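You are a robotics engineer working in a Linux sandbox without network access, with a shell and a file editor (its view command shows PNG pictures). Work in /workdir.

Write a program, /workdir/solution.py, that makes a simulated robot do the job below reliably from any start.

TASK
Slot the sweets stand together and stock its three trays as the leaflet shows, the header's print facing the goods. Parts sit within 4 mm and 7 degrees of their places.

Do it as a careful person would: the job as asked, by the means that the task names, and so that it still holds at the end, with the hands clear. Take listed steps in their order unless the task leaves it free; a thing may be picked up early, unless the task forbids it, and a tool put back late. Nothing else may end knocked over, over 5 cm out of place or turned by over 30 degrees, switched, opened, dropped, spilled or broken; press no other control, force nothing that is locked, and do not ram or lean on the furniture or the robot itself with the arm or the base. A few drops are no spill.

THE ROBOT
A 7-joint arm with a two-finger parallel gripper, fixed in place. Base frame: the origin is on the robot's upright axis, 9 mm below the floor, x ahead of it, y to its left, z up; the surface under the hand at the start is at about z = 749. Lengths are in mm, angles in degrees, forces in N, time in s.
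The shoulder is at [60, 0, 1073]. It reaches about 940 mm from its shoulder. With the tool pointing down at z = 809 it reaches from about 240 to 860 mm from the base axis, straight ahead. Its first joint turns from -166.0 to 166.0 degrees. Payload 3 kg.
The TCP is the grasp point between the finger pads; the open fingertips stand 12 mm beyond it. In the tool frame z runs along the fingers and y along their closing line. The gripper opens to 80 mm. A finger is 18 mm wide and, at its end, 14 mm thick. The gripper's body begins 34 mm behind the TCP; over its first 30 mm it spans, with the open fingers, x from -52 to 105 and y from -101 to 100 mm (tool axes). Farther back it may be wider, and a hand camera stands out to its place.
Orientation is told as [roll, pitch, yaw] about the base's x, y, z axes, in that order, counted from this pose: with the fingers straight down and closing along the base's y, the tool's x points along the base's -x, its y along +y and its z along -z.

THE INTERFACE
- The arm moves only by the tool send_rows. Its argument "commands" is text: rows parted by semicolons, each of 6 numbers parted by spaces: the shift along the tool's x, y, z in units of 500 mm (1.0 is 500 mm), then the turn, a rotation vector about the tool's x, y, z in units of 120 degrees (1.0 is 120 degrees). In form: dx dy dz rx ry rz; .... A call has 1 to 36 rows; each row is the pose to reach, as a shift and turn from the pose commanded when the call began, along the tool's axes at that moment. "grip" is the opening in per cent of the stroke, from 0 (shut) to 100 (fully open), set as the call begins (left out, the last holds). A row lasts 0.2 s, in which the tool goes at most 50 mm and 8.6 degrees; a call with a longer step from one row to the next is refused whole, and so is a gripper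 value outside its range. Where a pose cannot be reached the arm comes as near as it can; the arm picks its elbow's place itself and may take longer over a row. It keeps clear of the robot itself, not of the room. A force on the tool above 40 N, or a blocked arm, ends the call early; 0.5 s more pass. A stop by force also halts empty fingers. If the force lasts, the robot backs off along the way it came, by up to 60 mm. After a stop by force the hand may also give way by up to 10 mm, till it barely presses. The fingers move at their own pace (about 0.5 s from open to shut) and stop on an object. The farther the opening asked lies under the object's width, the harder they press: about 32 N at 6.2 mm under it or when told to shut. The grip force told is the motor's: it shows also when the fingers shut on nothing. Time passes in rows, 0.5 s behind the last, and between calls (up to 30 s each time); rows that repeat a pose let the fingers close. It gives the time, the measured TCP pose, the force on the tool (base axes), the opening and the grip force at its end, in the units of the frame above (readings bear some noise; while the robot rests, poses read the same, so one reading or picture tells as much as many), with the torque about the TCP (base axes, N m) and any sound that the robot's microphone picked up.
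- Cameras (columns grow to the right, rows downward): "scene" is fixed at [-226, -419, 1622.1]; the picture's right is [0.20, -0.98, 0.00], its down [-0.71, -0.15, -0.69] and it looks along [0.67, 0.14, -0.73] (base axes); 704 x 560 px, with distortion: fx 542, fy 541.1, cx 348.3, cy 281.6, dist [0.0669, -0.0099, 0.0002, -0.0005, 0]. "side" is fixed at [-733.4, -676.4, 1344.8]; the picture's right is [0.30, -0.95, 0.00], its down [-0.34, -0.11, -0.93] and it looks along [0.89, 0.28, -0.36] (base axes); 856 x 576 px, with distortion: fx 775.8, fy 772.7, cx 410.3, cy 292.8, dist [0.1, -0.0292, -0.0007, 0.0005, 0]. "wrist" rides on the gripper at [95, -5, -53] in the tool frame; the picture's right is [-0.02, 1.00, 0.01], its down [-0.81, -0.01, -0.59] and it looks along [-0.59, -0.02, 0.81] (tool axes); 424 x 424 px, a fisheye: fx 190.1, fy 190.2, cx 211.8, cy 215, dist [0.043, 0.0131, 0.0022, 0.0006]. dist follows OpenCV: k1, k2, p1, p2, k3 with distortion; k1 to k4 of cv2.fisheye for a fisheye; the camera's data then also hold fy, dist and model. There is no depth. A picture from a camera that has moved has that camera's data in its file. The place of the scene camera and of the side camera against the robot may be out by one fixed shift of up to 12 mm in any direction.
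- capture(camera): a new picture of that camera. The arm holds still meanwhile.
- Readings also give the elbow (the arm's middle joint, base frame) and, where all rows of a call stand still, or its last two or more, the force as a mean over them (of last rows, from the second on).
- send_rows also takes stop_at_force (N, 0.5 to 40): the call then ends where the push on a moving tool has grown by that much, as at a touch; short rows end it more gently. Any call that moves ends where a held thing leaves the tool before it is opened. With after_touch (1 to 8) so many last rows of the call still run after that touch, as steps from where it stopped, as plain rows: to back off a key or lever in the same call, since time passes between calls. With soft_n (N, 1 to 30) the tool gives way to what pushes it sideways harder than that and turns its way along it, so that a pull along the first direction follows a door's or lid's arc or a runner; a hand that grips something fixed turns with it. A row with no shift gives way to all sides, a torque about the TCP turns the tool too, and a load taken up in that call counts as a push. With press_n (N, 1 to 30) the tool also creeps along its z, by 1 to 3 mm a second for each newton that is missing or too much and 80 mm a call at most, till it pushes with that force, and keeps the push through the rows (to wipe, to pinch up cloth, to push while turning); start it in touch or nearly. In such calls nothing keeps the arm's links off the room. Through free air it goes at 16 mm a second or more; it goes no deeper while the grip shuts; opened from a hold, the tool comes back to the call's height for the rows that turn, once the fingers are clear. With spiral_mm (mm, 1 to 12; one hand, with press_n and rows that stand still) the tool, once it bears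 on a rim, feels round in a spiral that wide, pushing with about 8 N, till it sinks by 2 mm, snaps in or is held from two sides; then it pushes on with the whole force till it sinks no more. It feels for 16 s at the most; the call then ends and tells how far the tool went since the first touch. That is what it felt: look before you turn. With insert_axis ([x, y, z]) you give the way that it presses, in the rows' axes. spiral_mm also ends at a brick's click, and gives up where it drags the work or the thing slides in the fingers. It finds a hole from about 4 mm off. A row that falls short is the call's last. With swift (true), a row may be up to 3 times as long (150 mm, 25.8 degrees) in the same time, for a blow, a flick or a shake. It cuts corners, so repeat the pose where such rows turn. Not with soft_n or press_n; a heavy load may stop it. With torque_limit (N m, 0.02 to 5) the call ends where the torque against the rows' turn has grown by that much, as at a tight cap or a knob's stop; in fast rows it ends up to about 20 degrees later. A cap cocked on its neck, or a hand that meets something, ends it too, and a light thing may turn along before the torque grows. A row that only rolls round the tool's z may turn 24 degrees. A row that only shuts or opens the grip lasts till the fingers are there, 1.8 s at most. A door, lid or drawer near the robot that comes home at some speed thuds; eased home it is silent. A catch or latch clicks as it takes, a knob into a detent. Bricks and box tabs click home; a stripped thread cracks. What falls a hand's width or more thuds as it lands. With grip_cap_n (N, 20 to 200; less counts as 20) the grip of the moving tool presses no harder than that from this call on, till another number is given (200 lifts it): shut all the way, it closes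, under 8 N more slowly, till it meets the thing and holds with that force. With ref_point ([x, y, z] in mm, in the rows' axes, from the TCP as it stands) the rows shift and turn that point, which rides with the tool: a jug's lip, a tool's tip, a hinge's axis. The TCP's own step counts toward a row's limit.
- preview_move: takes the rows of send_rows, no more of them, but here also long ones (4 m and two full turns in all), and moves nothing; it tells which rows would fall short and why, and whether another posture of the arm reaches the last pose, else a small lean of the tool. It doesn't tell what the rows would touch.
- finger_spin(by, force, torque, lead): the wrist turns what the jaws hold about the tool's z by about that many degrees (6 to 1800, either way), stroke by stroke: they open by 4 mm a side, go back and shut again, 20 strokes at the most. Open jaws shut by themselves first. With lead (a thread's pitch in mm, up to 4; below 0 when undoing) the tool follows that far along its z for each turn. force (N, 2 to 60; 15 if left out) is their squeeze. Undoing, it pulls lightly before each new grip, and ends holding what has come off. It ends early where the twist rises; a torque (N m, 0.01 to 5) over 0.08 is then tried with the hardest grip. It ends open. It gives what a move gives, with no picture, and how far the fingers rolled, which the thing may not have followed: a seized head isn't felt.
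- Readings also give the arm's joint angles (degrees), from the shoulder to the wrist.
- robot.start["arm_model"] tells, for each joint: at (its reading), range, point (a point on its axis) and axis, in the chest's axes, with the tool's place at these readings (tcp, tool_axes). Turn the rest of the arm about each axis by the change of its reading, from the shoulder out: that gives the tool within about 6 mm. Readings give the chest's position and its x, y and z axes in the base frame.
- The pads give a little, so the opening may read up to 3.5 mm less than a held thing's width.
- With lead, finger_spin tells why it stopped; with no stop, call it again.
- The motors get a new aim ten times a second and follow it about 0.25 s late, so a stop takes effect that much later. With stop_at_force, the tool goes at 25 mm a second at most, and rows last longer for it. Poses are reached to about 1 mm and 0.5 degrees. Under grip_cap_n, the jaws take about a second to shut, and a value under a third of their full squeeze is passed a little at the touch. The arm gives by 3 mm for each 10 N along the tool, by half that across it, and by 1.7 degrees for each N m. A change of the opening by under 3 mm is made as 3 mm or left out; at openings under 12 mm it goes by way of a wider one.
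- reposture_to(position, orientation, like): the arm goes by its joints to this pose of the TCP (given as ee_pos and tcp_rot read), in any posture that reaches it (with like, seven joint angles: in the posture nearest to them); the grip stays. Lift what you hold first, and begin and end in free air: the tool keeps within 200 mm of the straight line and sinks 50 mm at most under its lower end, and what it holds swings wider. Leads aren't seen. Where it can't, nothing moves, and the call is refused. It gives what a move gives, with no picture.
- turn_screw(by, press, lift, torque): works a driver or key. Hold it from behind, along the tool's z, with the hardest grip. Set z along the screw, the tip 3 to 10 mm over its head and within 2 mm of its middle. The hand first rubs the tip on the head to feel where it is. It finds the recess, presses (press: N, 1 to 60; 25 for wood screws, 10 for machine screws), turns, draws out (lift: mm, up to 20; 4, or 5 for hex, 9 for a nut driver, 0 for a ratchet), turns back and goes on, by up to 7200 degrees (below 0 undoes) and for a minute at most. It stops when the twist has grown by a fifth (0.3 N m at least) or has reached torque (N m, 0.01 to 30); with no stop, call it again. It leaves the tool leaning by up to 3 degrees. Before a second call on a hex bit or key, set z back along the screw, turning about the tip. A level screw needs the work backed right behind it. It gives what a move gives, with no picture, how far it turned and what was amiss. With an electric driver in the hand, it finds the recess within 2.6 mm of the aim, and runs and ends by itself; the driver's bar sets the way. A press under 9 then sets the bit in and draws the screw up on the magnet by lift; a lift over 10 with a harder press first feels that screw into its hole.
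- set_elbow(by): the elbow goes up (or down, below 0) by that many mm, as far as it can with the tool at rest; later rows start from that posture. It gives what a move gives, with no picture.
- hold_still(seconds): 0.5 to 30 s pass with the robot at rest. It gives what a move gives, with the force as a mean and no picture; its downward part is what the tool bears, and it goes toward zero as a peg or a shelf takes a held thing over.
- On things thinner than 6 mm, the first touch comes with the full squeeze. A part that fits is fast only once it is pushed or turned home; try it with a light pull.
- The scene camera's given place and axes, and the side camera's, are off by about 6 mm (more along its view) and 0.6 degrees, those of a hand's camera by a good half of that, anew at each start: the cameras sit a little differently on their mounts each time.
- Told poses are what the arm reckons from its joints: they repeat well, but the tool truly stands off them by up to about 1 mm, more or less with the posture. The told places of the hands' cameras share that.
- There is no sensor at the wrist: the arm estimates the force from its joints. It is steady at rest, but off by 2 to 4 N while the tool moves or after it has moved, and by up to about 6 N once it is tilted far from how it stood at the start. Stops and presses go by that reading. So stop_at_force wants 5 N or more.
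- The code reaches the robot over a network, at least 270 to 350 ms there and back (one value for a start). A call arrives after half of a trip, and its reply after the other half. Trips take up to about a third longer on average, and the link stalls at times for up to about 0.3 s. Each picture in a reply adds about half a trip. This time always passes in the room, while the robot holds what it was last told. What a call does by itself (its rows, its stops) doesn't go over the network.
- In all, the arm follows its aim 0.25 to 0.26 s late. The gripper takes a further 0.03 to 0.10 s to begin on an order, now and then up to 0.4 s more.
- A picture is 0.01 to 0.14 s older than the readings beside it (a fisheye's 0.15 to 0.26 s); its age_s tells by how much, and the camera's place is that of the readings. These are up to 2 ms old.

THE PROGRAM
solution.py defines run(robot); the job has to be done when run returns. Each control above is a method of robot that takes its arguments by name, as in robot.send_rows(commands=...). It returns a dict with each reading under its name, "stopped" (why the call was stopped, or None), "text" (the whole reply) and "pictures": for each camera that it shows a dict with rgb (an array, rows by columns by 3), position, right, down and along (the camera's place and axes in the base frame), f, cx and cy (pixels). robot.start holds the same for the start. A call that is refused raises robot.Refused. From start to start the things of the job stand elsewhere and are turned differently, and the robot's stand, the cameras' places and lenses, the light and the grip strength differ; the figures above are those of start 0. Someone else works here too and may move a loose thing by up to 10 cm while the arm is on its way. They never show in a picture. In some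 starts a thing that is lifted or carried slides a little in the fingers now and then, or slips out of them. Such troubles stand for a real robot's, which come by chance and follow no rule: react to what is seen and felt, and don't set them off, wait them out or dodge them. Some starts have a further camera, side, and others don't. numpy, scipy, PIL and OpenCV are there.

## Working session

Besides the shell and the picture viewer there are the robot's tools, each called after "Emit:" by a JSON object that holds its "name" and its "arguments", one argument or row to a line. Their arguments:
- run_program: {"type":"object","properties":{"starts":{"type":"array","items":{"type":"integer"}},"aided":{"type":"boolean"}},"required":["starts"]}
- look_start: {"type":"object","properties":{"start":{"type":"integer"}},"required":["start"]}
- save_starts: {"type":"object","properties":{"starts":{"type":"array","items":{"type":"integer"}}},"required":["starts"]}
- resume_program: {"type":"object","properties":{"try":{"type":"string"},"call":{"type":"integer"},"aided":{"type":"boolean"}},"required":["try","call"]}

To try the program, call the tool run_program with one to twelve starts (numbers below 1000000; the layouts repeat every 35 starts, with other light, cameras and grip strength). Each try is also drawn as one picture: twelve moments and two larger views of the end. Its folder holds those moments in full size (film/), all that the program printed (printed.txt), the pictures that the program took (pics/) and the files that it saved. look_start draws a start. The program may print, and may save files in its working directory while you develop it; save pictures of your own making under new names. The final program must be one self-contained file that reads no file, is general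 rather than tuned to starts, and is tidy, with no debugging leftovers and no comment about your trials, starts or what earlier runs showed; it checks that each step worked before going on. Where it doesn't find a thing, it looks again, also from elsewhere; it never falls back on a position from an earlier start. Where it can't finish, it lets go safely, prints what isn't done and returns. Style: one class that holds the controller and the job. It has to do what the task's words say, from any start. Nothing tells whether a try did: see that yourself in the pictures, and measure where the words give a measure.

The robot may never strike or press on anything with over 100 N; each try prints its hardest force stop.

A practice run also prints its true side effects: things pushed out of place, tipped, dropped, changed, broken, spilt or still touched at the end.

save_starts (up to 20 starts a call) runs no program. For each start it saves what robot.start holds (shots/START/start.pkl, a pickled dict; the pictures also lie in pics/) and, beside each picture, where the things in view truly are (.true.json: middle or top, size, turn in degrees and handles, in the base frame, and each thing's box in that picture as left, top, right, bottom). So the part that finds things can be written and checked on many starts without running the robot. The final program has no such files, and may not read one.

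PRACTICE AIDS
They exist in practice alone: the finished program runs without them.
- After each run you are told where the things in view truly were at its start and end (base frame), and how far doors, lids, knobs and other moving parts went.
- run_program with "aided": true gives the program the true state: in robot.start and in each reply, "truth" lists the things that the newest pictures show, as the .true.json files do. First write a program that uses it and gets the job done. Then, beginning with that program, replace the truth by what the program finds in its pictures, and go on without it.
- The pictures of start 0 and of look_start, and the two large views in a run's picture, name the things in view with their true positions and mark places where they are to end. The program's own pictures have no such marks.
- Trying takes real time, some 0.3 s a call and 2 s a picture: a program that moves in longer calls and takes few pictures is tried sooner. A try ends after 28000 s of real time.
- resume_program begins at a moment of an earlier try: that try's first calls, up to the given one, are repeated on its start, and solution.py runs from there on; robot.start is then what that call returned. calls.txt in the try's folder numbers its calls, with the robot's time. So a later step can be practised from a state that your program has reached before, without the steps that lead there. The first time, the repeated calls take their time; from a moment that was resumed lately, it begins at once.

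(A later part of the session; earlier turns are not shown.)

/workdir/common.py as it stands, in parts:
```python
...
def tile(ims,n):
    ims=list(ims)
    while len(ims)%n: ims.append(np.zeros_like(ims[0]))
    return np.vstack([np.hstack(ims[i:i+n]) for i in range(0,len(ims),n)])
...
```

Emit:
{"name": "run_program", "arguments": {
  "starts": [230,231,232,233,234,235,236,237,238,239]
}}

```text
start 230: the program ran to its end; ended at 1712 s after 712 calls; force stops 0; side effects: none; picture: runs/058_start230/film.png
truly, at the start (base frame, mm): side board middle [91.0, 737.0, 828.0], turned 44.0 degrees; side board middle [116.0, 761.0, 828.0], turned 44.0 degrees; white stand tray middle [-36.0, 604.0, 747.0], turned -60.0 degrees; mint gum pack middle [557.0, 247.0, 765.0], turned -73.0 degrees; mint gum pack middle [442.0, 582.0, 765.0], turned 1.0 degrees; lemon drop pack middle [546.0, 411.0, 765.0], turned -16.0 degrees; cherry drop pack middle [517.0, 341.0, 765.0], turned 88.0 degrees; cherry drop pack middle [487.0, 475.0, 765.0], turned -89.0 degrees; black stand tray middle [40.0, 669.0, 747.0], turned -49.0 degrees; hazelnut tube middle [400.0, 130.0, 773.0], turned -173.0 degrees; peanut tube middle [401.0, 259.0, 773.0], turned -157.0 degrees; raisin tube middle [486.0, 400.0, 773.0], turned 41.0 degrees; peanut tube middle [538.0, 165.0, 773.0], turned -76.0 degrees; hazelnut tube middle [717.0, 158.0, 773.0], turned 121.0 degrees; brown stand tray middle [175.0, 359.0, 747.0], turned 143.0 degrees; rose delight pack middle [497.0, 49.0, 773.0], turned -135.0 degrees
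truly, at the end (base frame, mm): side board middle [379.0, 431.0, 827.0], turned -28.0 degrees; side board middle [170.0, 541.0, 827.0], turned -28.0 degrees; white stand tray middle [245.0, 430.0, 776.0], turned -28.0 degrees; mint gum pack middle [167.0, 471.0, 799.0], turned 152.0 degrees; mint gum pack middle [206.0, 450.0, 799.0], turned -28.0 degrees; lemon drop pack middle [246.0, 430.0, 799.0], turned 152.0 degrees; cherry drop pack middle [284.0, 409.0, 799.0], turned -28.0 degrees; cherry drop pack middle [322.0, 389.0, 799.0], turned 152.0 degrees; black stand tray middle [268.0, 474.0, 805.0], turned -28.0 degrees; hazelnut tube middle [345.0, 432.0, 836.0], turned 101.0 degrees; peanut tube middle [306.0, 453.0, 836.0], turned -175.0 degrees; raisin tube middle [268.0, 473.0, 836.0], turned -57.0 degrees; peanut tube middle [229.0, 494.0, 836.0], turned 5.0 degrees; hazelnut tube middle [191.0, 515.0, 836.0], turned -178.0 degrees; brown stand tray middle [292.0, 518.0, 834.0], turned -28.0 degrees; rose delight pack middle [220.0, 556.0, 864.0], turned 152.0 degrees
Setback: something is in the place of the mint pack
Setback: things have moved round the mint pack
Setback: the pistachio pack slipped out
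Setback: the pistachio pack slipped out
The stand is built and stocked.

start 231: the program ran to its end; ended at 1414 s after 618 calls; force stops 0; side effects: none; picture: runs/058_start231/film.png
truly, at the start (base frame, mm): side board middle [485.0, 468.0, 840.0], turned 12.0 degrees; side board middle [518.0, 475.0, 840.0], turned 12.0 degrees; white stand tray middle [287.0, 443.0, 759.0], turned -77.0 degrees; mint gum pack middle [450.0, -89.0, 777.0], turned -109.0 degrees; mint gum pack middle [593.0, -82.0, 777.0], turned 4.0 degrees; lemon drop pack middle [659.0, -79.0, 777.0], turned -138.0 degrees; cherry drop pack middle [538.0, -98.0, 777.0], turned -14.0 degrees; cherry drop pack middle [304.0, -13.0, 777.0], turned -15.0 degrees; black stand tray middle [372.0, 443.0, 759.0], turned -72.0 degrees; hazelnut tube middle [677.0, 160.0, 785.0], turned 113.0 degrees; peanut tube middle [357.0, -36.0, 785.0], turned 40.0 degrees; raisin tube middle [693.0, -344.0, 785.0], turned -61.0 degrees; peanut tube middle [622.0, -184.0, 785.0], turned -95.0 degrees; hazelnut tube middle [446.0, -209.0, 785.0], turned -146.0 degrees; brown stand tray middle [228.0, 375.0, 759.0], turned -77.0 degrees; rose delight pack middle [385.0, -202.0, 785.0], turned 140.0 degrees
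truly, at the end (base frame, mm): side board middle [418.0, 245.0, 839.0], turned -75.0 degrees; side board middle [480.0, 20.0, 839.0], turned -75.0 degrees; white stand tray middle [388.0, 115.0, 787.0], turned -75.0 degrees; mint gum pack middle [365.0, 199.0, 811.0], turned -74.0 degrees; mint gum pack middle [376.0, 157.0, 811.0], turned 105.0 degrees; lemon drop pack middle [388.0, 114.0, 811.0], turned -74.0 degrees; cherry drop pack middle [400.0, 73.0, 811.0], turned -75.0 degrees; cherry drop pack middle [411.0, 32.0, 811.0], turned 105.0 degrees; black stand tray middle [436.0, 129.0, 816.0], turned -75.0 degrees; hazelnut tube middle [458.0, 46.0, 847.0], turned -12.0 degrees; peanut tube middle [447.0, 87.0, 847.0], turned -165.0 degrees; raisin tube middle [435.0, 128.0, 847.0], turned 24.0 degrees; peanut tube middle [424.0, 171.0, 847.0], turned -100.0 degrees; hazelnut tube middle [413.0, 211.0, 847.0], turned -91.0 degrees; brown stand tray middle [485.0, 142.0, 845.0], turned -75.0 degrees; rose delight pack middle [464.0, 219.0, 876.0], turned 105.0 degrees
Setback: the mint pack slipped out
Setback: the rose pack slipped out
The stand is built and stocked.

start 232: the program ran to its end; ended at 1086 s after 481 calls; force stops 1, the hardest at 40 N; side effects: none; picture: runs/058_start232/film.png
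truly, at the start (base frame, mm): side board middle [578.0, 291.0, 828.0], turned 22.0 degrees; side board middle [608.0, 304.0, 828.0], turned 22.0 degrees; white stand tray middle [378.0, 319.0, 748.0], turned -90.0 degrees; mint gum pack middle [670.0, -349.0, 766.0], turned -9.0 degrees; mint gum pack middle [651.0, -273.0, 766.0], turned -160.0 degrees; lemon drop pack middle [295.0, -58.0, 766.0], turned -6.0 degrees; cherry drop pack middle [369.0, -366.0, 766.0], turned 72.0 degrees; cherry drop pack middle [285.0, 64.0, 766.0], turned 152.0 degrees; black stand tray middle [306.0, 324.0, 748.0], turned -91.0 degrees; hazelnut tube middle [396.0, -290.0, 774.0], turned -103.0 degrees; peanut tube middle [544.0, -234.0, 774.0], turned -150.0 degrees; raisin tube middle [445.0, -439.0, 774.0], turned 29.0 degrees; peanut tube middle [424.0, -177.0, 774.0], turned 26.0 degrees; hazelnut tube middle [650.0, -175.0, 774.0], turned -94.0 degrees; brown stand tray middle [461.0, 359.0, 748.0], turned -78.0 degrees; rose delight pack middle [534.0, -396.0, 773.0], turned -103.0 degrees
truly, at the end (base frame, mm): side board middle [453.0, 165.0, 827.0], turned -67.0 degrees; side board middle [545.0, -46.0, 827.0], turned -67.0 degrees; white stand tray middle [443.0, 34.0, 776.0], turned 113.0 degrees; mint gum pack middle [426.0, 72.0, 799.0], turned -67.0 degrees; mint gum pack middle [409.0, 113.0, 799.0], turned -66.0 degrees; lemon drop pack middle [442.0, 33.0, 799.0], turned -67.0 degrees; cherry drop pack middle [460.0, -6.0, 799.0], turned 113.0 degrees; cherry drop pack middle [477.0, -45.0, 799.0], turned 114.0 degrees; black stand tray middle [487.0, 54.0, 805.0], turned 114.0 degrees; hazelnut tube middle [521.0, -24.0, 835.0], turned 0.0 degrees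; peanut tube middle [470.0, 93.0, 835.0], turned -107.0 degrees; raisin tube middle [487.0, 55.0, 835.0], turned 62.0 degrees; peanut tube middle [505.0, 16.0, 835.0], turned -140.0 degrees; hazelnut tube middle [453.0, 132.0, 835.0], turned -61.0 degrees; brown stand tray middle [532.0, 73.0, 833.0], turned 113.0 degrees; rose delight pack middle [500.0, 147.0, 863.0], turned -67.0 degrees
The stand is built and stocked.

start 233: the program ran to its end; ended at 1269 s after 541 calls; force stops 0; side effects: none; picture: runs/058_start233/film.png
truly, at the start (base frame, mm): side board middle [647.0, 406.0, 824.0], turned 2.0 degrees; side board middle [680.0, 407.0, 824.0], turned 2.0 degrees; white stand tray middle [493.0, 500.0, 743.0], turned -80.0 degrees; mint gum pack middle [331.0, 126.0, 762.0], turned 40.0 degrees; mint gum pack middle [370.0, 17.0, 762.0], turned 115.0 degrees; lemon drop pack middle [382.0, -44.0, 762.0], turned -33.0 degrees; cherry drop pack middle [394.0, -283.0, 762.0], turned 141.0 degrees; cherry drop pack middle [584.0, -54.0, 762.0], turned 83.0 degrees; black stand tray middle [323.0, 472.0, 743.0], turned -92.0 degrees; hazelnut tube middle [600.0, -318.0, 769.0], turned -72.0 degrees; peanut tube middle [658.0, -197.0, 769.0], turned -43.0 degrees; raisin tube middle [475.0, -246.0, 769.0], turned -172.0 degrees; peanut tube middle [727.0, -156.0, 769.0], turned -137.0 degrees; hazelnut tube middle [478.0, -83.0, 769.0], turned -149.0 degrees; brown stand tray middle [392.0, 504.0, 743.0], turned -90.0 degrees; rose delight pack middle [725.0, 87.0, 769.0], turned 48.0 degrees
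truly, at the end (base frame, mm): side board middle [530.0, 262.0, 823.0], turned 102.0 degrees; side board middle [576.0, 34.0, 823.0], turned 102.0 degrees; white stand tray middle [615.0, 160.0, 772.0], turned -78.0 degrees; mint gum pack middle [623.0, 118.0, 795.0], turned 102.0 degrees; mint gum pack middle [632.0, 77.0, 795.0], turned 101.0 degrees; lemon drop pack middle [614.0, 161.0, 795.0], turned 102.0 degrees; cherry drop pack middle [606.0, 203.0, 795.0], turned -79.0 degrees; cherry drop pack middle [597.0, 245.0, 795.0], turned 102.0 degrees; black stand tray middle [566.0, 150.0, 800.0], turned -79.0 degrees; hazelnut tube middle [583.0, 66.0, 831.0], turned 120.0 degrees; peanut tube middle [574.0, 109.0, 831.0], turned 38.0 degrees; raisin tube middle [566.0, 150.0, 831.0], turned -80.0 degrees; peanut tube middle [558.0, 192.0, 831.0], turned -165.0 degrees; hazelnut tube middle [550.0, 235.0, 831.0], turned -47.0 degrees; brown stand tray middle [517.0, 141.0, 829.0], turned -78.0 degrees; rose delight pack middle [533.0, 62.0, 859.0], turned 102.0 degrees
Setback: things have moved round the brown tray
The stand is built and stocked.

start 234: the program ran to its end; ended at 1796 s after 752 calls; force stops 0; side effects: none; picture: runs/058_start234/film.png
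truly, at the start (base frame, mm): side board middle [459.0, 637.0, 837.0], turned 40.0 degrees; side board middle [485.0, 659.0, 837.0], turned 40.0 degrees; white stand tray middle [354.0, 619.0, 754.0], turned -43.0 degrees; mint gum pack middle [670.0, 248.0, 773.0], turned 63.0 degrees; mint gum pack middle [591.0, 137.0, 773.0], turned -46.0 degrees; lemon drop pack middle [593.0, 26.0, 773.0], turned 115.0 degrees; cherry drop pack middle [633.0, 472.0, 773.0], turned -140.0 degrees; cherry drop pack middle [730.0, 111.0, 773.0], turned -172.0 degrees; black stand tray middle [279.0, 567.0, 754.0], turned 127.0 degrees; hazelnut tube middle [685.0, -149.0, 781.0], turned -171.0 degrees; peanut tube middle [633.0, 201.0, 781.0], turned 80.0 degrees; raisin tube middle [347.0, 271.0, 781.0], turned -17.0 degrees; peanut tube middle [699.0, 21.0, 781.0], turned -8.0 degrees; hazelnut tube middle [847.0, 97.0, 781.0], turned -141.0 degrees; brown stand tray middle [227.0, 477.0, 754.0], turned -66.0 degrees; rose delight pack middle [339.0, 334.0, 781.0], turned 158.0 degrees
truly, at the end (base frame, mm): side board middle [436.0, 455.0, 836.0], turned 120.0 degrees; side board middle [557.0, 249.0, 836.0], turned 120.0 degrees; white stand tray middle [552.0, 385.0, 783.0], turned -59.0 degrees; mint gum pack middle [598.0, 309.0, 808.0], turned 121.0 degrees; mint gum pack middle [575.0, 348.0, 808.0], turned -60.0 degrees; lemon drop pack middle [553.0, 385.0, 808.0], turned -59.0 degrees; cherry drop pack middle [507.0, 461.0, 808.0], turned -60.0 degrees; cherry drop pack middle [530.0, 422.0, 808.0], turned -59.0 degrees; black stand tray middle [509.0, 359.0, 813.0], turned 120.0 degrees; hazelnut tube middle [554.0, 283.0, 845.0], turned 29.0 degrees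; peanut tube middle [487.0, 396.0, 845.0], turned -70.0 degrees; raisin tube middle [508.0, 359.0, 845.0], turned 93.0 degrees; peanut tube middle [531.0, 321.0, 845.0], turned 71.0 degrees; hazelnut tube middle [464.0, 435.0, 845.0], turned 119.0 degrees; brown stand tray middle [465.0, 333.0, 842.0], turned -59.0 degrees; rose delight pack middle [506.0, 262.0, 874.0], turned 120.0 degrees
Setback: the side board does not sit right
Setback: something is in the place of the mint pack
Setback: the lemon pack slipped out
Setback: the raisin tube slipped out
Setback: the raisin tube slipped out
The stand is built and stocked.

start 235: the program ran to its end; ended at 1272 s after 540 calls; force stops 0; side effects: none; picture: runs/058_start235/film.png
truly, at the start (base frame, mm): side board middle [546.0, 451.0, 836.0], turned -16.0 degrees; side board middle [580.0, 441.0, 836.0], turned -16.0 degrees; white stand tray middle [294.0, 373.0, 752.0], turned 104.0 degrees; mint gum pack middle [308.0, -59.0, 771.0], turned -129.0 degrees; mint gum pack middle [358.0, -190.0, 771.0], turned -85.0 degrees; lemon drop pack middle [360.0, -409.0, 771.0], turned 160.0 degrees; cherry drop pack middle [491.0, -34.0, 771.0], turned -80.0 degrees; cherry drop pack middle [573.0, -207.0, 771.0], turned 14.0 degrees; black stand tray middle [459.0, 468.0, 752.0], turned 91.0 degrees; hazelnut tube middle [657.0, -305.0, 779.0], turned -121.0 degrees; peanut tube middle [544.0, -50.0, 779.0], turned 5.0 degrees; raisin tube middle [503.0, -217.0, 779.0], turned -42.0 degrees; peanut tube middle [687.0, 83.0, 779.0], turned -141.0 degrees; hazelnut tube middle [551.0, -291.0, 779.0], turned 26.0 degrees; brown stand tray middle [380.0, 446.0, 752.0], turned -83.0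 degrees; rose delight pack middle [600.0, -103.0, 778.0], turned 161.0 degrees
truly, at the end (base frame, mm): side board middle [480.0, 34.0, 835.0], turned -85.0 degrees; side board middle [460.0, 276.0, 835.0], turned -85.0 degrees; white stand tray middle [405.0, 150.0, 781.0], turned 95.0 degrees; mint gum pack middle [401.0, 194.0, 806.0], turned 94.0 degrees; mint gum pack middle [398.0, 239.0, 806.0], turned -85.0 degrees; lemon drop pack middle [405.0, 150.0, 806.0], turned -85.0 degrees; cherry drop pack middle [412.0, 62.0, 806.0], turned -86.0 degrees; cherry drop pack middle [408.0, 106.0, 806.0], turned 95.0 degrees; black stand tray middle [456.0, 154.0, 811.0], turned 95.0 degrees; hazelnut tube middle [448.0, 243.0, 843.0], turned -67.0 degrees; peanut tube middle [452.0, 199.0, 843.0], turned 110.0 degrees; raisin tube middle [456.0, 153.0, 843.0], turned 33.0 degrees; peanut tube middle [459.0, 109.0, 843.0], turned 83.0 degrees; hazelnut tube middle [463.0, 65.0, 843.0], turned 100.0 degrees; brown stand tray middle [508.0, 158.0, 841.0], turned -85.0 degrees; rose delight pack middle [501.0, 242.0, 873.0], turned 94.0 degrees
The stand is built and stocked.

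start 236: the program ran to its end; ended at 1232 s after 524 calls; force stops 0; side effects: none; picture: runs/058_start236/film.png
truly, at the start (base frame, mm): side board middle [421.0, 707.0, 833.0], turned 31.0 degrees; side board middle [450.0, 724.0, 833.0], turned 31.0 degrees; white stand tray middle [197.0, 672.0, 753.0], turned -49.0 degrees; mint gum pack middle [818.0, 309.0, 771.0], turned 38.0 degrees; mint gum pack middle [548.0, 43.0, 771.0], turned -101.0 degrees; lemon drop pack middle [590.0, -46.0, 771.0], turned -72.0 degrees; cherry drop pack middle [685.0, 480.0, 771.0], turned -8.0 degrees; cherry drop pack middle [598.0, 126.0, 771.0], turned 74.0 degrees; black stand tray middle [282.0, 735.0, 753.0], turned -65.0 degrees; hazelnut tube middle [721.0, 30.0, 779.0], turned 161.0 degrees; peanut tube middle [238.0, 401.0, 779.0], turned 117.0 degrees; raisin tube middle [514.0, 202.0, 779.0], turned -96.0 degrees; peanut tube middle [418.0, 209.0, 779.0], turned 118.0 degrees; hazelnut tube middle [567.0, 287.0, 779.0], turned -163.0 degrees; brown stand tray middle [132.0, 567.0, 753.0], turned -56.0 degrees; rose delight pack middle [700.0, 265.0, 778.0], turned -5.0 degrees
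truly, at the end (base frame, mm): side board middle [538.0, 340.0, 832.0], turned -46.0 degrees; side board middle [376.0, 505.0, 832.0], turned -46.0 degrees; white stand tray middle [413.0, 380.0, 781.0], turned -46.0 degrees; mint gum pack middle [383.0, 410.0, 804.0], turned 135.0 degrees; mint gum pack middle [354.0, 440.0, 804.0], turned -46.0 degrees; lemon drop pack middle [413.0, 380.0, 804.0], turned 133.0 degrees; cherry drop pack middle [443.0, 349.0, 804.0], turned 134.0 degrees; cherry drop pack middle [472.0, 318.0, 804.0], turned -46.0 degrees; black stand tray middle [448.0, 414.0, 809.0], turned -46.0 degrees; hazelnut tube middle [389.0, 475.0, 840.0], turned -145.0 degrees; peanut tube middle [418.0, 444.0, 840.0], turned -39.0 degrees; raisin tube middle [447.0, 414.0, 840.0], turned -112.0 degrees; peanut tube middle [477.0, 383.0, 840.0], turned -68.0 degrees; hazelnut tube middle [508.0, 353.0, 840.0], turned -129.0 degrees; brown stand tray middle [483.0, 448.0, 838.0], turned -46.0 degrees; rose delight pack middle [538.0, 392.0, 868.0], turned -46.0 degrees
The stand is built and stocked.

start 237: the program ran to its end; ended at 1460 s after 624 calls; force stops 0; side effects: none; picture: runs/058_start237/film.png
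truly, at the start (base frame, mm): side board middle [260.0, 762.0, 835.0], turned 64.0 degrees; side board middle [274.0, 791.0, 835.0], turned 64.0 degrees; white stand tray middle [166.0, 462.0, 757.0], turned 144.0 degrees; mint gum pack middle [651.0, 270.0, 775.0], turned -65.0 degrees; mint gum pack middle [660.0, 421.0, 775.0], turned -158.0 degrees; lemon drop pack middle [795.0, 207.0, 775.0], turned 176.0 degrees; cherry drop pack middle [614.0, 374.0, 775.0], turned -109.0 degrees; cherry drop pack middle [333.0, 336.0, 775.0], turned -175.0 degrees; black stand tray middle [65.0, 655.0, 757.0], turned 153.0 degrees; hazelnut tube middle [814.0, 352.0, 782.0], turned -133.0 degrees; peanut tube middle [576.0, 550.0, 782.0], turned -45.0 degrees; raisin tube middle [500.0, 343.0, 782.0], turned -58.0 degrees; peanut tube middle [424.0, 257.0, 782.0], turned 110.0 degrees; hazelnut tube middle [523.0, 210.0, 782.0], turned 21.0 degrees; brown stand tray middle [79.0, 768.0, 757.0], turned -30.0 degrees; rose delight pack middle [583.0, 269.0, 782.0], turned 115.0 degrees
truly, at the end (base frame, mm): side board middle [498.0, 511.0, 834.0], turned -18.0 degrees; side board middle [283.0, 581.0, 834.0], turned -18.0 degrees; white stand tray middle [372.0, 488.0, 784.0], turned -18.0 degrees; mint gum pack middle [292.0, 514.0, 807.0], turned -18.0 degrees; mint gum pack middle [333.0, 499.0, 807.0], turned 162.0 degrees; lemon drop pack middle [371.0, 488.0, 807.0], turned 162.0 degrees; cherry drop pack middle [412.0, 476.0, 807.0], turned 162.0 degrees; cherry drop pack middle [450.0, 462.0, 807.0], turned 162.0 degrees; black stand tray middle [386.0, 534.0, 812.0], turned -18.0 degrees; hazelnut tube middle [466.0, 508.0, 842.0], turned -41.0 degrees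; peanut tube middle [426.0, 521.0, 842.0], turned -123.0 degrees; raisin tube middle [386.0, 534.0, 842.0], turned -66.0 degrees; peanut tube middle [347.0, 546.0, 842.0], turned 32.0 degrees; hazelnut tube middle [308.0, 560.0, 842.0], turned 68.0 degrees; brown stand tray middle [401.0, 580.0, 840.0], turned 162.0 degrees; rose delight pack middle [475.0, 556.0, 870.0], turned -18.0 degrees
Setback: the hazelnut tube slipped out
Setback: things have moved round the peanut tube
Setback: the rose pack slipped out
Setback: the rose pack slipped out
The stand is built and stocked.

start 238: the program ran to its end; ended at 1641 s after 667 calls; force stops 0; side effects: none; picture: runs/058_start238/film.png
truly, at the start (base frame, mm): side board middle [264.0, 742.0, 833.0], turned 79.0 degrees; side board middle [271.0, 775.0, 833.0], turned 79.0 degrees; white stand tray middle [49.0, 559.0, 752.0], turned 125.0 degrees; mint gum pack middle [655.0, 402.0, 770.0], turned -161.0 degrees; mint gum pack middle [827.0, 216.0, 770.0], turned 7.0 degrees; lemon drop pack middle [521.0, 182.0, 770.0], turned -141.0 degrees; cherry drop pack middle [451.0, 172.0, 770.0], turned 23.0 degrees; cherry drop pack middle [619.0, 483.0, 770.0], turned 161.0 degrees; black stand tray middle [195.0, 655.0, 752.0], turned -46.0 degrees; hazelnut tube middle [523.0, 75.0, 778.0], turned -11.0 degrees; peanut tube middle [530.0, 597.0, 778.0], turned 77.0 degrees; raisin tube middle [549.0, 148.0, 778.0], turned 165.0 degrees; peanut tube middle [595.0, 322.0, 778.0], turned 47.0 degrees; hazelnut tube middle [316.0, 275.0, 778.0], turned -39.0 degrees; brown stand tray middle [96.0, 642.0, 752.0], turned 131.0 degrees; rose delight pack middle [517.0, 263.0, 778.0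], turned 39.0 degrees
truly, at the end (base frame, mm): side board middle [477.0, 359.0, 832.0], turned -46.0 degrees; side board middle [312.0, 527.0, 832.0], turned -46.0 degrees; white stand tray middle [349.0, 399.0, 780.0], turned 134.0 degrees; mint gum pack middle [319.0, 430.0, 804.0], turned -46.0 degrees; mint gum pack middle [288.0, 462.0, 804.0], turned -46.0 degrees; lemon drop pack middle [350.0, 399.0, 804.0], turned -45.0 degrees; cherry drop pack middle [379.0, 369.0, 804.0], turned 134.0 degrees; cherry drop pack middle [410.0, 336.0, 804.0], turned -46.0 degrees; black stand tray middle [385.0, 434.0, 809.0], turned -46.0 degrees; hazelnut tube middle [323.0, 496.0, 841.0], turned 33.0 degrees; peanut tube middle [549.0, 495.0, 758.0], turned -124.0 degrees; raisin tube middle [384.0, 434.0, 841.0], turned 150.0 degrees; peanut tube middle [354.0, 465.0, 841.0], turned -128.0 degrees; hazelnut tube middle [445.0, 371.0, 841.0], turned -45.0 degrees; brown stand tray middle [420.0, 468.0, 838.0], turned 134.0 degrees; rose delight pack middle [477.0, 411.0, 869.0], turned -46.0 degrees
Setback: the peanut tube slipped out
Setback: the peanut tube slipped out
Setback: cannot get hold of the peanut tube
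Setback: cannot get hold of the peanut tube
Setback: cannot get hold of the peanut tube
Setback: cannot get hold of the peanut tube
Setback: cannot get hold of the peanut tube
Setback: the rose pack slipped out
Setback: cannot get hold of the peanut tube
Setback: cannot get hold of the peanut tube
Setback: cannot get hold of the peanut tube
Setback: cannot get hold of the peanut tube
Setback: cannot get hold of the peanut tube
Not done: peanut tube

start 239: the program ran to its end; ended at 1399 s after 591 calls; force stops 0; side effects: none; picture: runs/058_start239/film.png
truly, at the start (base frame, mm): side board middle [609.0, 591.0, 840.0], turned 11.0 degrees; side board middle [643.0, 598.0, 840.0], turned 11.0 degrees; white stand tray middle [436.0, 485.0, 757.0], turned -77.0 degrees; mint gum pack middle [825.0, -234.0, 776.0], turned -118.0 degrees; mint gum pack middle [609.0, -57.0, 776.0], turned 101.0 degrees; lemon drop pack middle [546.0, -226.0, 776.0], turned -103.0 degrees; cherry drop pack middle [740.0, -21.0, 776.0], turned -84.0 degrees; cherry drop pack middle [568.0, -107.0, 776.0], turned 32.0 degrees; black stand tray middle [352.0, 391.0, 757.0], turned 108.0 degrees; hazelnut tube middle [428.0, 175.0, 784.0], turned -107.0 degrees; peanut tube middle [686.0, -243.0, 784.0], turned 74.0 degrees; raisin tube middle [625.0, -122.0, 784.0], turned 155.0 degrees; peanut tube middle [485.0, -46.0, 784.0], turned -41.0 degrees; hazelnut tube middle [422.0, 93.0, 784.0], turned 121.0 degrees; brown stand tray middle [532.0, 519.0, 757.0], turned -92.0 degrees; rose delight pack middle [692.0, -107.0, 783.0], turned -148.0 degrees
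truly, at the end (base frame, mm): side board middle [589.0, 129.0, 839.0], turned -115.0 degrees; side board middle [689.0, 348.0, 839.0], turned -115.0 degrees; white stand tray middle [580.0, 265.0, 786.0], turned -115.0 degrees; mint gum pack middle [617.0, 346.0, 810.0], turned -114.0 degrees; mint gum pack middle [598.0, 306.0, 810.0], turned -115.0 degrees; lemon drop pack middle [579.0, 266.0, 810.0], turned 65.0 degrees; cherry drop pack middle [542.0, 185.0, 810.0], turned 65.0 degrees; cherry drop pack middle [562.0, 225.0, 810.0], turned 66.0 degrees; black stand tray middle [626.0, 244.0, 816.0], turned 65.0 degrees; hazelnut tube middle [663.0, 325.0, 848.0], turned -142.0 degrees; peanut tube middle [645.0, 285.0, 848.0], turned 110.0 degrees; raisin tube middle [626.0, 245.0, 848.0], turned -178.0 degrees; peanut tube middle [608.0, 204.0, 848.0], turned 164.0 degrees; hazelnut tube middle [589.0, 164.0, 848.0], turned -44.0 degrees; brown stand tray middle [673.0, 223.0, 845.0], turned -115.0 degrees; rose delight pack middle [708.0, 299.0, 877.0], turned 66.0 degrees
Setback: things have moved round the black tray
The stand is built and stocked.
```

View /workdir/runs/058_start238/film.png

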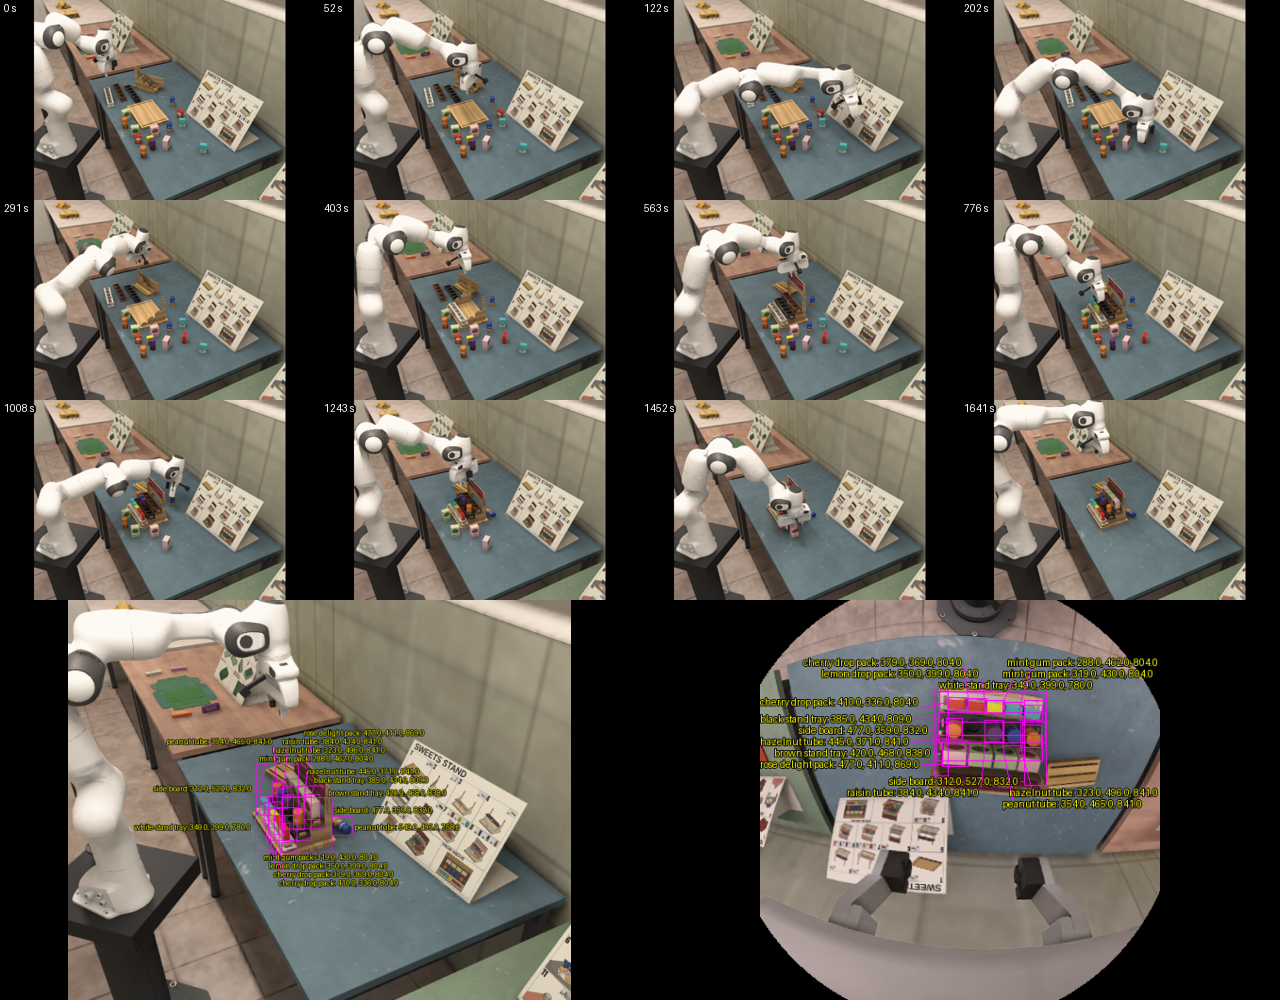

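```bash
cd /workdir && ls runs/058_start238 runs/058_start238/film && ls runs/058_start238/pics | wc -l && cat off.py && cat devrun.py && cat stub_rec.py && cat rec_cases.txt
```

```text
runs/058_start238:
calls.txt
film
film.png
pics
printed.txt
solution.py

runs/058_start238/film:
00_0s.png
01_52s.png
02_122s.png
03_202s.png
04_291s.png
05_403s.png
06_563s.png
07_776s.png
08_1008s.png
09_1243s.png
10_1452s.png
11_1641s.png
328
from devrun import *
from common import tile,truth
def overlay(S,view,parts=None,f=2,crop=None,gain=1):
    im=cv2.resize(np.asarray(view.lens['rgb'])[...,::-1],None,fx=f,fy=f,interpolation=cv2.INTER_CUBIC)
    im=np.clip(im*float(gain),0,255).astype(np.uint8)
    for p in (S.parts if parts is None else parts):
        P,_=S.edges(view,p,S.parts)
        for x,y in np.round((S.pixels(view,P)+.5)*f-.5).astype(int): im[y,x]=(0,255,0) if p is not S.held else (255,255,0)
    if crop: im=im[crop[1]*f:crop[3]*f,crop[0]*f:crop[2]*f].copy()
    cv2.putText(im,str(view.n),(0,15),0,.6,(0,255,255),2)
    return im
def save(ims,n): cv2.imwrite('/workdir/v/a.png',tile(ims,n))
def looks(d):
    at(d,0);return [x[1] for x in CACHE[sorted(glob.glob('/workdir/runs/'+d+'*'))[0]][0] if x[0]=='look']
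def peaks(S,v,part,a,b,w,th=6):
    """edge positions along a line a..b in the part's frame, averaged over +-w"""
    a,b=np.array(a,float),np.array(b,float);n=int(norm(b-a)*20);L=np.linspace(a,b,n);P=L[None]+np.linspace(-1,1,9)[:,None,None]*np.array(w)
    p=sample(v.rgb,S.pixels(v,carried(S.sized(part.pose),P)),cv2.INTER_CUBIC).mean(0)
    from scipy.ndimage import gaussian_filter1d as G;from scipy.signal import find_peaks
    g=norm(G(p,3,axis=0,order=1),axis=1)*20;k=find_peaks(g,height=th*3,distance=14)[0];ax=abs(b-a).argmax()
    return L[k,ax].round(2).tolist()
def zoom(d,n,f=5,w=55):
    S,v=at(d,n);c=S.pixels(v,S.held.pose[None,:3,3])[0].astype(int).clip(w,424-w)
    return overlay(S,v,f=f,crop=(c[0]-w,c[1]-w,c[0]+w,c[1]+w),gain=1.2)
def why(S,p,pose,sel=lambda w:True,play=6):
    R=S.relief(1,p);how=HANDLING[p.shape]
    for w in how.holds:
        for a in list(how.twins)[:2]:
            if not sel(w): continue
            T=pose@turn(a*Z)@S.offset(*w.place)@w.pose;P=S.bulk(T,max(12.5,w.width*S.scale+play))
            c,r=(P[:,:2]+ROOM+.5).astype(int).T;o=R.heights[r,c]-P[:,2]+S.table+1;k=o.argmax()
            print('     ',a,show(w.pose@FINGERS_DOWN)[2:],'strain %.1f'%S.strain(T),S.stance(T).round()[[0,3,4,5]],'lift %.1f'%o[k],carried(inv(T),P[k]).round())
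def track(d,names=('board','tray')):
    """changes of the true places during an aided run"""
    L=read(sorted(glob.glob('/workdir/runs/'+d+'*'))[0]+'/log.pkl');seen=set()
    for n,(m,k,o) in enumerate(L):
        for t in o.get('truth') or []:
            key=(t['name'],tuple(t['centre']),t['yaw'],t['tilt'],tuple(t['foot_top_z']))
            if key not in seen and any(x in t['name'] for x in names):
                seen.add(key)
                if n>30: print(n,*key)
def log(d): at(d,0);return CACHE[sorted(glob.glob('/workdir/runs/'+d+'*'))[0]][1].L
def calls(d,a,b):
    for n,(m,k,o) in list(enumerate(log(d)))[a:b]:
        print(n,m[:4],{x:y for x,y in k.items() if x not in('commands','camera')},*([] if m=='capture' else [o['ee_pos'],o['tcp_rot'],o['ft_force'],o['width'],(o['stopped'] or '')[:30]]))
def true(d,n,name): return [(t['centre'],t['yaw'],t['tilt']) for t in log(d)[n][2].get('truth',[]) if name in t['name']]
def mark(d,n):
    at(d,0);return blank(Record(n=n),[x for x in CACHE[sorted(glob.glob('/workdir/runs/'+d+'*'))[0]][0] if x[0]=='mark' and x[1]>=n][0][2])
"""dev harness: logs the calls, traces the fits, keeps checkpoints"""
import sys,pickle,time,traceback,copy,glob,os
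sys.path.insert(0,'/workdir')
import numpy as np,cv2,sol
np.set_printoptions(suppress=True)
from sol import *
import warnings;warnings.filterwarnings('ignore',message='Gimbal')
def show(T): return np.r_[T[:3,3],Rotation.from_matrix(T[:3,:3]).as_euler('xyz',degrees=True)].round(1).tolist()
def strip(r):
    r=dict(r)
    if r.get('pictures'): r['pictures']={k:{**v,'rgb':cv2.imencode('.png',np.asarray(v['rgb']))[1]} for k,v in r['pictures'].items()}
    return r
def dress(r):
    r=dict(r)
    if r.get('pictures'): r['pictures']={k:{**v,'rgb':cv2.imdecode(v['rgb'],1)} for k,v in r['pictures'].items()}
    return r
class Log:
    def __init__(s,r): s.r=r;s.start=r.start;s.Refused=r.Refused;s.f=open('log.pkl','wb');s.n=0;pickle.dump(('start',{},strip(r.start)),s.f)
    def __getattr__(s,m):
        def call(**k):
            o=getattr(s.r,m)(**k);s.n+=1;pickle.dump((m,k,strip(o)),s.f);s.f.flush()
            if m not in('capture','set_elbow') and (o['stopped'] and k.get('stop_at_force')!=10 or 'out of reach' in o['text'] or 'sound' in o['text'] or 'spiral_mm' in k):
                print('  !%d'%s.n,o['ft_force'],[l.replace('the force on the tool changed by as much as was asked','F').split('; the commanded')[0] for l in o['text'].split('\n') if l.split(':')[0] not in KNOWN])
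            return o
        return call
KNOWN={'t','ee_pos','tcp_rot','ft_force','ft_torque','width','finger_force','joint angles','elbow','chest position','chest axes',"joints allow a turn about the tool's z of"}
def read(f):
    L=[];f=open(f,'rb')
    try:
        while 1:L.append(pickle.load(f))
    except (EOFError,pickle.UnpicklingError): return L
class End(BaseException):pass
class Replay:
    class Refused(Exception):pass
    def __init__(s,d,n=0): s.L=read(d+'/log.pkl');s.start=dress(s.L[0][2]);s.n=n
    def __getattr__(s,m):
        def call(**k):
            s.n+=1
            if s.n>=len(s.L): raise End
            if m=='capture':
                while s.L[s.n][0]!=m: s.S.reading=s.L[s.n][2];s.n+=1
            elif s.L[s.n][0]=='capture': s.n-=1;return s.S.reading
            return dress(s.L[s.n][2])
        return call
ALL=dict(SHAPES,base=BASE,rack=RACK,leaflet=LEAFLET)
class P(pickle.Pickler):
    def persistent_id(s,o):
        for k,v in ALL.items():
            if o is v: return k
        for k,v in enumerate(TIERS):
            if o is v: return k
class U(pickle.Unpickler):
    def persistent_load(s,k): return TIERS[k] if isinstance(k,int) else ALL[k]
import io
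def freeze(o): b=io.BytesIO();P(b).dump(o);return b.getvalue()
def thaw(b): return U(io.BytesIO(b)).load()
class Dev(SweetsStand):
    quiet=True;store=None
    def state(s): return freeze({k:({a:b for a,b in v.items() if a!='pictures'} if k=='reading' else v) for k,v in s.__dict__.items() if k not in('robot','store')})
    def look(s,*a,**k):
        v=super().look(*a,**k);v.n=s.robot.n
        if s.store: pickle.dump(('look',v.n,s.state()),s.store);s.store.flush()
        return v
    def mark(s,name):
        print('== %s @%d t=%.0f cpu=%.0f'%(name,s.robot.n,s.reading['t'],time.process_time()))
        if s.store: pickle.dump(('mark',s.robot.n,s.state()),s.store);s.store.flush()
    def survey(s):
        super().survey();s.quiet=False;s.mark('surveyed')
    def add_part(s,step):
        s.mark(step[0][0]);super().add_part(step)
    def grasp(s,p):
        T=p.part.pose@p.hold
        print('   plan',p.part.name,'cost %.1f open %d/%d rise %.1f'%(p.cost,p.opening-p.width,p.release-p.width,p.rise),show(p.hold@FINGERS_DOWN),s.stance(T).round().tolist());super().grasp(p)
    def sight_held(s,v):
        g=s.grip;super().sight_held(v)
        if s.grip is not g: print('   SLID',v.n,amount(s.grip@inv(g)).round(1).tolist())
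    def move_aside(s,p,*a):
        o=super().move_aside(p,*a);print('ASIDE',p.name,o);return o
    def unwind(s): print('UNWIND',s.reading['joint angles']);super().unwind()
    def strays(s,*a):
        g=super().strays(*a)
        if g: print('GONE',[(x[0].name,x[0].pose[:2,3].round().tolist()) for x in g],s.robot.n)
        return g
    def find_loose(s,*a):
        n=len(s.parts);o=super().find_loose(*a)
        if s.area: print('FOUND',o,[(p.name,show(p.pose)) for p in s.parts[n:]])
        return o
    def fit(s,groups,views,*a,**k):
        old=[g[0].pose for g in groups];q=super().fit(groups,views,*a,**k)
        if not s.quiet and sys._getframe(1).f_code.co_name in('fit_stand','sight','pick') and (min(q)<.7 or norm((old[0]-groups[0][0].pose)[:3,3])>1.5):
            print('   fit',sys._getframe(1).f_code.co_name,[v.n for v in views][-3:],'; '.join('%s q%.2f %s'%(g[0].name,x,amount(inv(o)@g[0].pose).round(1).tolist()) for g,o,x in zip(groups,old,q)))
        return q
def blank(robot,st):
    S=Dev.__new__(Dev);S.__init__(Record(start=pickle.load(open('/workdir/shots/0/start.pkl','rb'))));S.__dict__.update(thaw(st));S.robot=robot
    if S.rack and S.rack_place is None: S.rack_place=S.rack.pose
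    return S
def at(d,n):
    """offline: the state just before picture n, and that picture"""
    d=sorted(glob.glob('/workdir/runs/'+d+'*'))[0]
    if d not in CACHE: CACHE[d]=(read(d+'/states.pkl'),Replay(d))
    st,r=CACHE[d];k,n,b=[x for x in st if x[0]=='look' and x[1]>=n][0]
    r.n=n-1;S=blank(r,b);r.S=S;S.quiet=True;return S,S.look(**r.L[n][1])
CACHE={}
def begin(robot,resume=None):
    r=Log(robot)
    if resume:
        S=blank(r,[x for x in read('/workdir/runs/%s/states.pkl'%resume[0]) if x[0]=='mark' and x[1]==resume[1]][0][2])
        if 'ee_pos' in robot.start: S.reading=robot.start
    else: S=Dev(r)
    S.store=open('states.pkl','wb');return S
"""resumes right after a part has fallen: state from the next picture"""
import sys; sys.path.insert(0,'/workdir')
from devrun import *
MORE=2
CASES=eval(open('/workdir/rec_cases.txt').read())
def run(robot):
    r=robot.start
    def far(c):
        L=read('/workdir/runs/%s/log.pkl'%c[0])[:c[1]+1]
        return norm(np.subtract([x[2] for x in L if 'ee_pos' in x[2]][-1]['ee_pos'],r['ee_pos']))
    d,n=min(CASES,key=far);assert far((d,n))<3
    S=blank(Log(robot),[x for x in read('/workdir/runs/%s/states.pkl'%d) if x[0]=='look' and x[1]>n][0][2])
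    S.reading=r;S.note_tool(told_pose(r));S.store=open('states.pkl','wb')
    sys.stdout=open('out.txt','w',buffering=1);S.quiet=False
    n=len(S.stand())+MORE;adv=Dev.advance;first=[1]
    def advance(s):
        if first: first.pop();raise Setback('resumed')
        if len(s.stand())>=n and not s.missing(LOOSE) and all(p.seat is not None or upright(p.pose) and p.pose[2,3]<s.table+9 for p in s.parts if p.name in LOOSE+SLOTTED): raise End
        adv(s)
    Dev.advance=advance
    try: S.build()
    except End: pass
    except Exception: print('FAILED',traceback.format_exc()[-900:])
    S.mark('END')
[('041_start2', 389), ('041_start5', 355), ('041_start27', 637)]
```

```bash
cd /workdir && cmp final.py solution.py; cut -c1-150 runs/058_start238/calls.txt | sed -n '1,5p;395,520p'; ls runs/058_start238/pics | sed -n '1,4p;200,300p' | grep png | tr '\n' ' '
```

```text
1 1.7 s send_rows
2 6.9 s send_rows
3 8.2 s send_rows
4 8.5 s capture
5 11.5 s send_rows
395 962.1 s send_rows
396 964.2 s send_rows
397 968.4 s send_rows
398 970.5 s send_rows
399 970.9 s capture
400 973.0 s send_rows
401 975.0 s send_rows
402 975.3 s capture
403 978.4 s send_rows
404 980.3 s send_rows
405 982.4 s send_rows
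406 984.8 s send_rows
407 985.2 s capture
408 989.4 s send_rows
409 996.4 s send_rows
410 998.8 s send_rows
411 1000.1 s send_rows
412 1000.6 s capture
413 1004.0 s send_rows
414 1006.1 s send_rows
415 1007.8 s send_rows
416 1010.4 s send_rows
417 1014.3 s send_rows
418 1015.6 s send_rows
419 1016.0 s capture
420 1020.8 s send_rows
421 1022.3 s send_rows
422 1022.7 s capture
423 1026.7 s send_rows
424 1028.0 s send_rows
425 1028.4 s capture
426 1032.8 s send_rows
427 1039.8 s send_rows
428 1042.5 s send_rows
429 1043.8 s send_rows
430 1044.2 s capture
431 1047.5 s send_rows
432 1049.7 s send_rows
433 1051.8 s send_rows
434 1055.6 s send_rows
435 1058.1 s send_rows
436 1060.3 s send_rows
437 1061.6 s send_rows
438 1062.0 s capture
439 1066.8 s send_rows
440 1068.1 s send_rows
441 1068.5 s capture
442 1072.4 s send_rows
443 1073.8 s send_rows
444 1074.2 s capture
445 1080.3 s send_rows
446 1081.7 s send_rows
447 1082.1 s capture
448 1087.2 s send_rows
449 1088.5 s send_rows
450 1088.9 s capture
451 1096.1 s send_rows
452 1098.2 s send_rows
453 1099.5 s send_rows
454 1100.0 s capture
455 1103.2 s send_rows
456 1108.4 s send_rows
457 1109.6 s send_rows
458 1110.0 s capture
459 1113.4 s send_rows
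460 1115.6 s send_rows
461 1117.7 s send_rows
462 1120.4 s send_rows
463 1122.2 s send_rows
464 1122.6 s capture
465 1124.7 s send_rows
466 1126.6 s send_rows
467 1127.0 s capture
468 1130.2 s send_rows
469 1132.7 s send_rows
470 1134.7 s send_rows
471 1137.0 s send_rows
472 1137.3 s capture
473 1141.8 s send_rows
474 1146.5 s send_rows
475 1147.8 s send_rows
476 1148.2 s capture
477 1153.0 s send_rows
478 1154.3 s send_rows
479 1154.6 s capture
480 1158.6 s send_rows
481 1159.9 s send_rows
482 1160.3 s capture
483 1165.8 s send_rows
484 1172.5 s send_rows
485 1173.8 s send_rows
486 1174.3 s capture
487 1179.1 s send_rows
488 1180.4 s send_rows
489 1180.8 s capture
490 1184.7 s send_rows
491 1186.1 s send_rows
492 1186.5 s capture
493 1191.7 s send_rows
494 1198.4 s send_rows
495 1199.7 s send_rows
496 1200.1 s capture
497 1204.8 s send_rows
498 1206.1 s send_rows
499 1206.5 s capture
500 1210.5 s send_rows
501 1211.9 s send_rows
502 1212.3 s capture
503 1217.6 s send_rows
504 1224.3 s send_rows
505 1225.7 s send_rows
506 1226.0 s capture
507 1230.7 s send_rows
508 1232.0 s send_rows
509 1232.4 s capture
510 1236.3 s send_rows
511 1237.7 s send_rows
512 1238.2 s capture
513 1243.5 s send_rows
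514 1250.4 s send_rows
515 1251.6 s send_rows
516 1252.0 s capture
517 1256.7 s send_rows
518 1258.1 s send_rows
519 1258.5 s capture
520 1262.4 s send_rows
000_scene.png 000_side.png 460_wrist.png 468_wrist.png 471_wrist.png 474_wrist.png 479_wrist.png 488_wrist.png 491_wrist.png 494_wrist.png 497_wrist.png 500_wrist.png 504_wrist.png 508_wrist.png 515_wrist.png 518_wrist.png 523_wrist.png 527_wrist.png 530_wrist.png 533_wrist.png 537_wrist.png 541_wrist.png 544_wrist.png 548_wrist.png 551_wrist.png 554_wrist.png 558_wrist.png 561_wrist.png 564_wrist.png 569_wrist.png 572_wrist.png 575_wrist.png 580_wrist.png 587_wrist.png 590_wrist.png 596_wrist.png 600_wrist.png 606_wrist.png 609_wrist.png 614_wrist.png 618_wrist.png 624_wrist.png 628_wrist.png 633_wrist.png 637_wrist.png 645_wrist.png 648_wrist.png 651_wrist.png 656_wrist.png 663_wrist.png 666_wrist.png 671_wrist.png 675_wrist.png 
```

View /workdir/runs/058_start238/film/11_1641s.png

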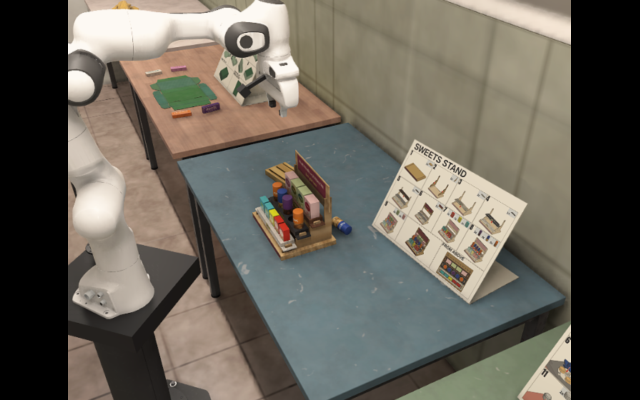

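```bash
cd /workdir && cat > endpics.py <<'E'
import sys,glob,cv2,numpy as np
from common import tile
ims=[]
for d in sorted(glob.glob('runs/%s_*'%sys.argv[1])):
    f=sorted(glob.glob(d+'/pics/*_wrist.png'),key=lambda s:int(s.split('/')[-1].split('_')[0]))[-1]
    im=cv2.imread(f)[20:330,50:374].copy();cv2.putText(im,d.split('start')[1],(2,18),0,.7,(0,255,255),2);ims.append(im)
cv2.imwrite('v/a.png',tile(ims,4))
E
python3 endpics.py 058
cat > tm.py <<'E'
"""true end places against the drawing: best rigid+scale fit, worst residual"""
import numpy as np,sys,itertools
from scipy.optimize import least_squares
def check(tag,P):
    P=np.array(P,float).reshape(16,3);c=P[:2,:2].mean(0);b=P[14,:2]-P[2,:2];a=np.arctan2(b[1],b[0]);s=np.linalg.norm(P[0,:2]-P[1,:2])/244
    R=lambda a:np.array([[np.cos(a),-np.sin(a)],[np.sin(a),np.cos(a)]])
    L=(P[:,:2]-c)@R(a)/s
    xs=[0,0,-66]+[-66]*5+[-14]*6+[38,38];zs=[94,94,40.5]+[65]*5+[70.5]+[103]*5+[100.5,132.5]
    ys=[np.sign(L[0,1])*122,np.sign(L[1,1])*122]+[round(y/45)*45 for y in L[2:15,1]]+[np.sign(L[15,1])*84]
    M=np.c_[xs,ys,zs]
    f=lambda p:(np.c_[M[:,:2]*p[3]@R(p[2]).T+p[:2],M[:,2]*p[3]+p[4]]-P)
    p=least_squares(lambda p:f(p).ravel(),[*c,a,s,740]).x;e=np.linalg.norm(f(p),axis=1)
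    print(tag,'worst %.1f mm (#%d) z %.1f'%(e.max(),e.argmax(),abs(f(p)[:,2]).max()),'small',ys[3:8],'tubes',ys[9:14])
for l in sys.stdin:
    t,*v=l.split();check(t,v)
E
python3 tm.py <<'E'
230 379 431 827 170 541 827 245 430 776 167 471 799 206 450 799 246 430 799 284 409 799 322 389 799 268 474 805 345 432 836 306 453 836 268 473 836 229 494 836 191 515 836 292 518 834 220 556 864
231 418 245 839 480 20 839 388 115 787 365 199 811 376 157 811 388 114 811 400 73 811 411 32 811 436 129 816 458 46 847 447 87 847 435 128 847 424 171 847 413 211 847 485 142 845 464 219 876
232 453 165 827 545 -46 827 443 34 776 426 72 799 409 113 799 442 33 799 460 -6 799 477 -45 799 487 54 805 521 -24 835 470 93 835 487 55 835 505 16 835 453 132 835 532 73 833 500 147 863
233 530 262 823 576 34 823 615 160 772 623 118 795 632 77 795 614 161 795 606 203 795 597 245 795 566 150 800 583 66 831 574 109 831 566 150 831 558 192 831 550 235 831 517 141 829 533 62 859
234 436 455 836 557 249 836 552 385 783 598 309 808 575 348 808 553 385 808 507 461 808 530 422 808 509 359 813 554 283 845 487 396 845 508 359 845 531 321 845 464 435 845 465 333 842 506 262 874
235 480 34 835 460 276 835 405 150 781 401 194 806 398 239 806 405 150 806 412 62 806 408 106 806 456 154 811 448 243 843 452 199 843 456 153 843 459 109 843 463 65 843 508 158 841 501 242 873
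236 538 340 832 376 505 832 413 380 781 383 410 804 354 440 804 413 380 804 443 349 804 472 318 804 448 414 809 389 475 840 418 444 840 447 414 840 477 383 840 508 353 840 483 448 838 538 392 868
237 498 511 834 283 581 834 372 488 784 292 514 807 333 499 807 371 488 807 412 476 807 450 462 807 386 534 812 466 508 842 426 521 842 386 534 842 347 546 842 308 560 842 401 580 840 475 556 870
239 589 129 839 689 348 839 580 265 786 617 346 810 598 306 810 579 266 810 542 185 810 562 225 810 626 244 816 663 325 848 645 285 848 626 245 848 608 204 848 589 164 848 673 223 845 708 299 877
E
```

```text
230 worst 1.5 mm (#5) z 0.5 small [90, 45, 0, -45, -90] tubes [-90, -45, 0, 45, 90]
231 worst 1.4 mm (#15) z 0.4 small [90, 45, 0, -45, -90] tubes [-90, -45, 0, 45, 90]
232 worst 1.4 mm (#4) z 0.6 small [45, 90, 0, -45, -90] tubes [-90, 45, 0, -45, 90]
233 worst 1.1 mm (#13) z 0.4 small [45, 90, 0, -45, -90] tubes [90, 45, 0, -45, -90]
234 worst 1.2 mm (#10) z 0.7 small [90, 45, 0, -90, -45] tubes [90, -45, 0, 45, -90]
235 worst 1.2 mm (#11) z 0.5 small [45, 90, 0, -90, -45] tubes [90, 45, 0, -45, -90]
236 worst 1.0 mm (#1) z 0.5 small [45, 90, 0, -45, -90] tubes [90, 45, 0, -45, -90]
237 worst 2.0 mm (#4) z 0.5 small [90, 45, 0, -45, -90] tubes [-90, -45, 0, 45, 90]
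239 worst 0.9 mm (#7) z 0.3 small [90, 45, 0, -90, -45] tubes [90, 45, 0, -45, -90]
```

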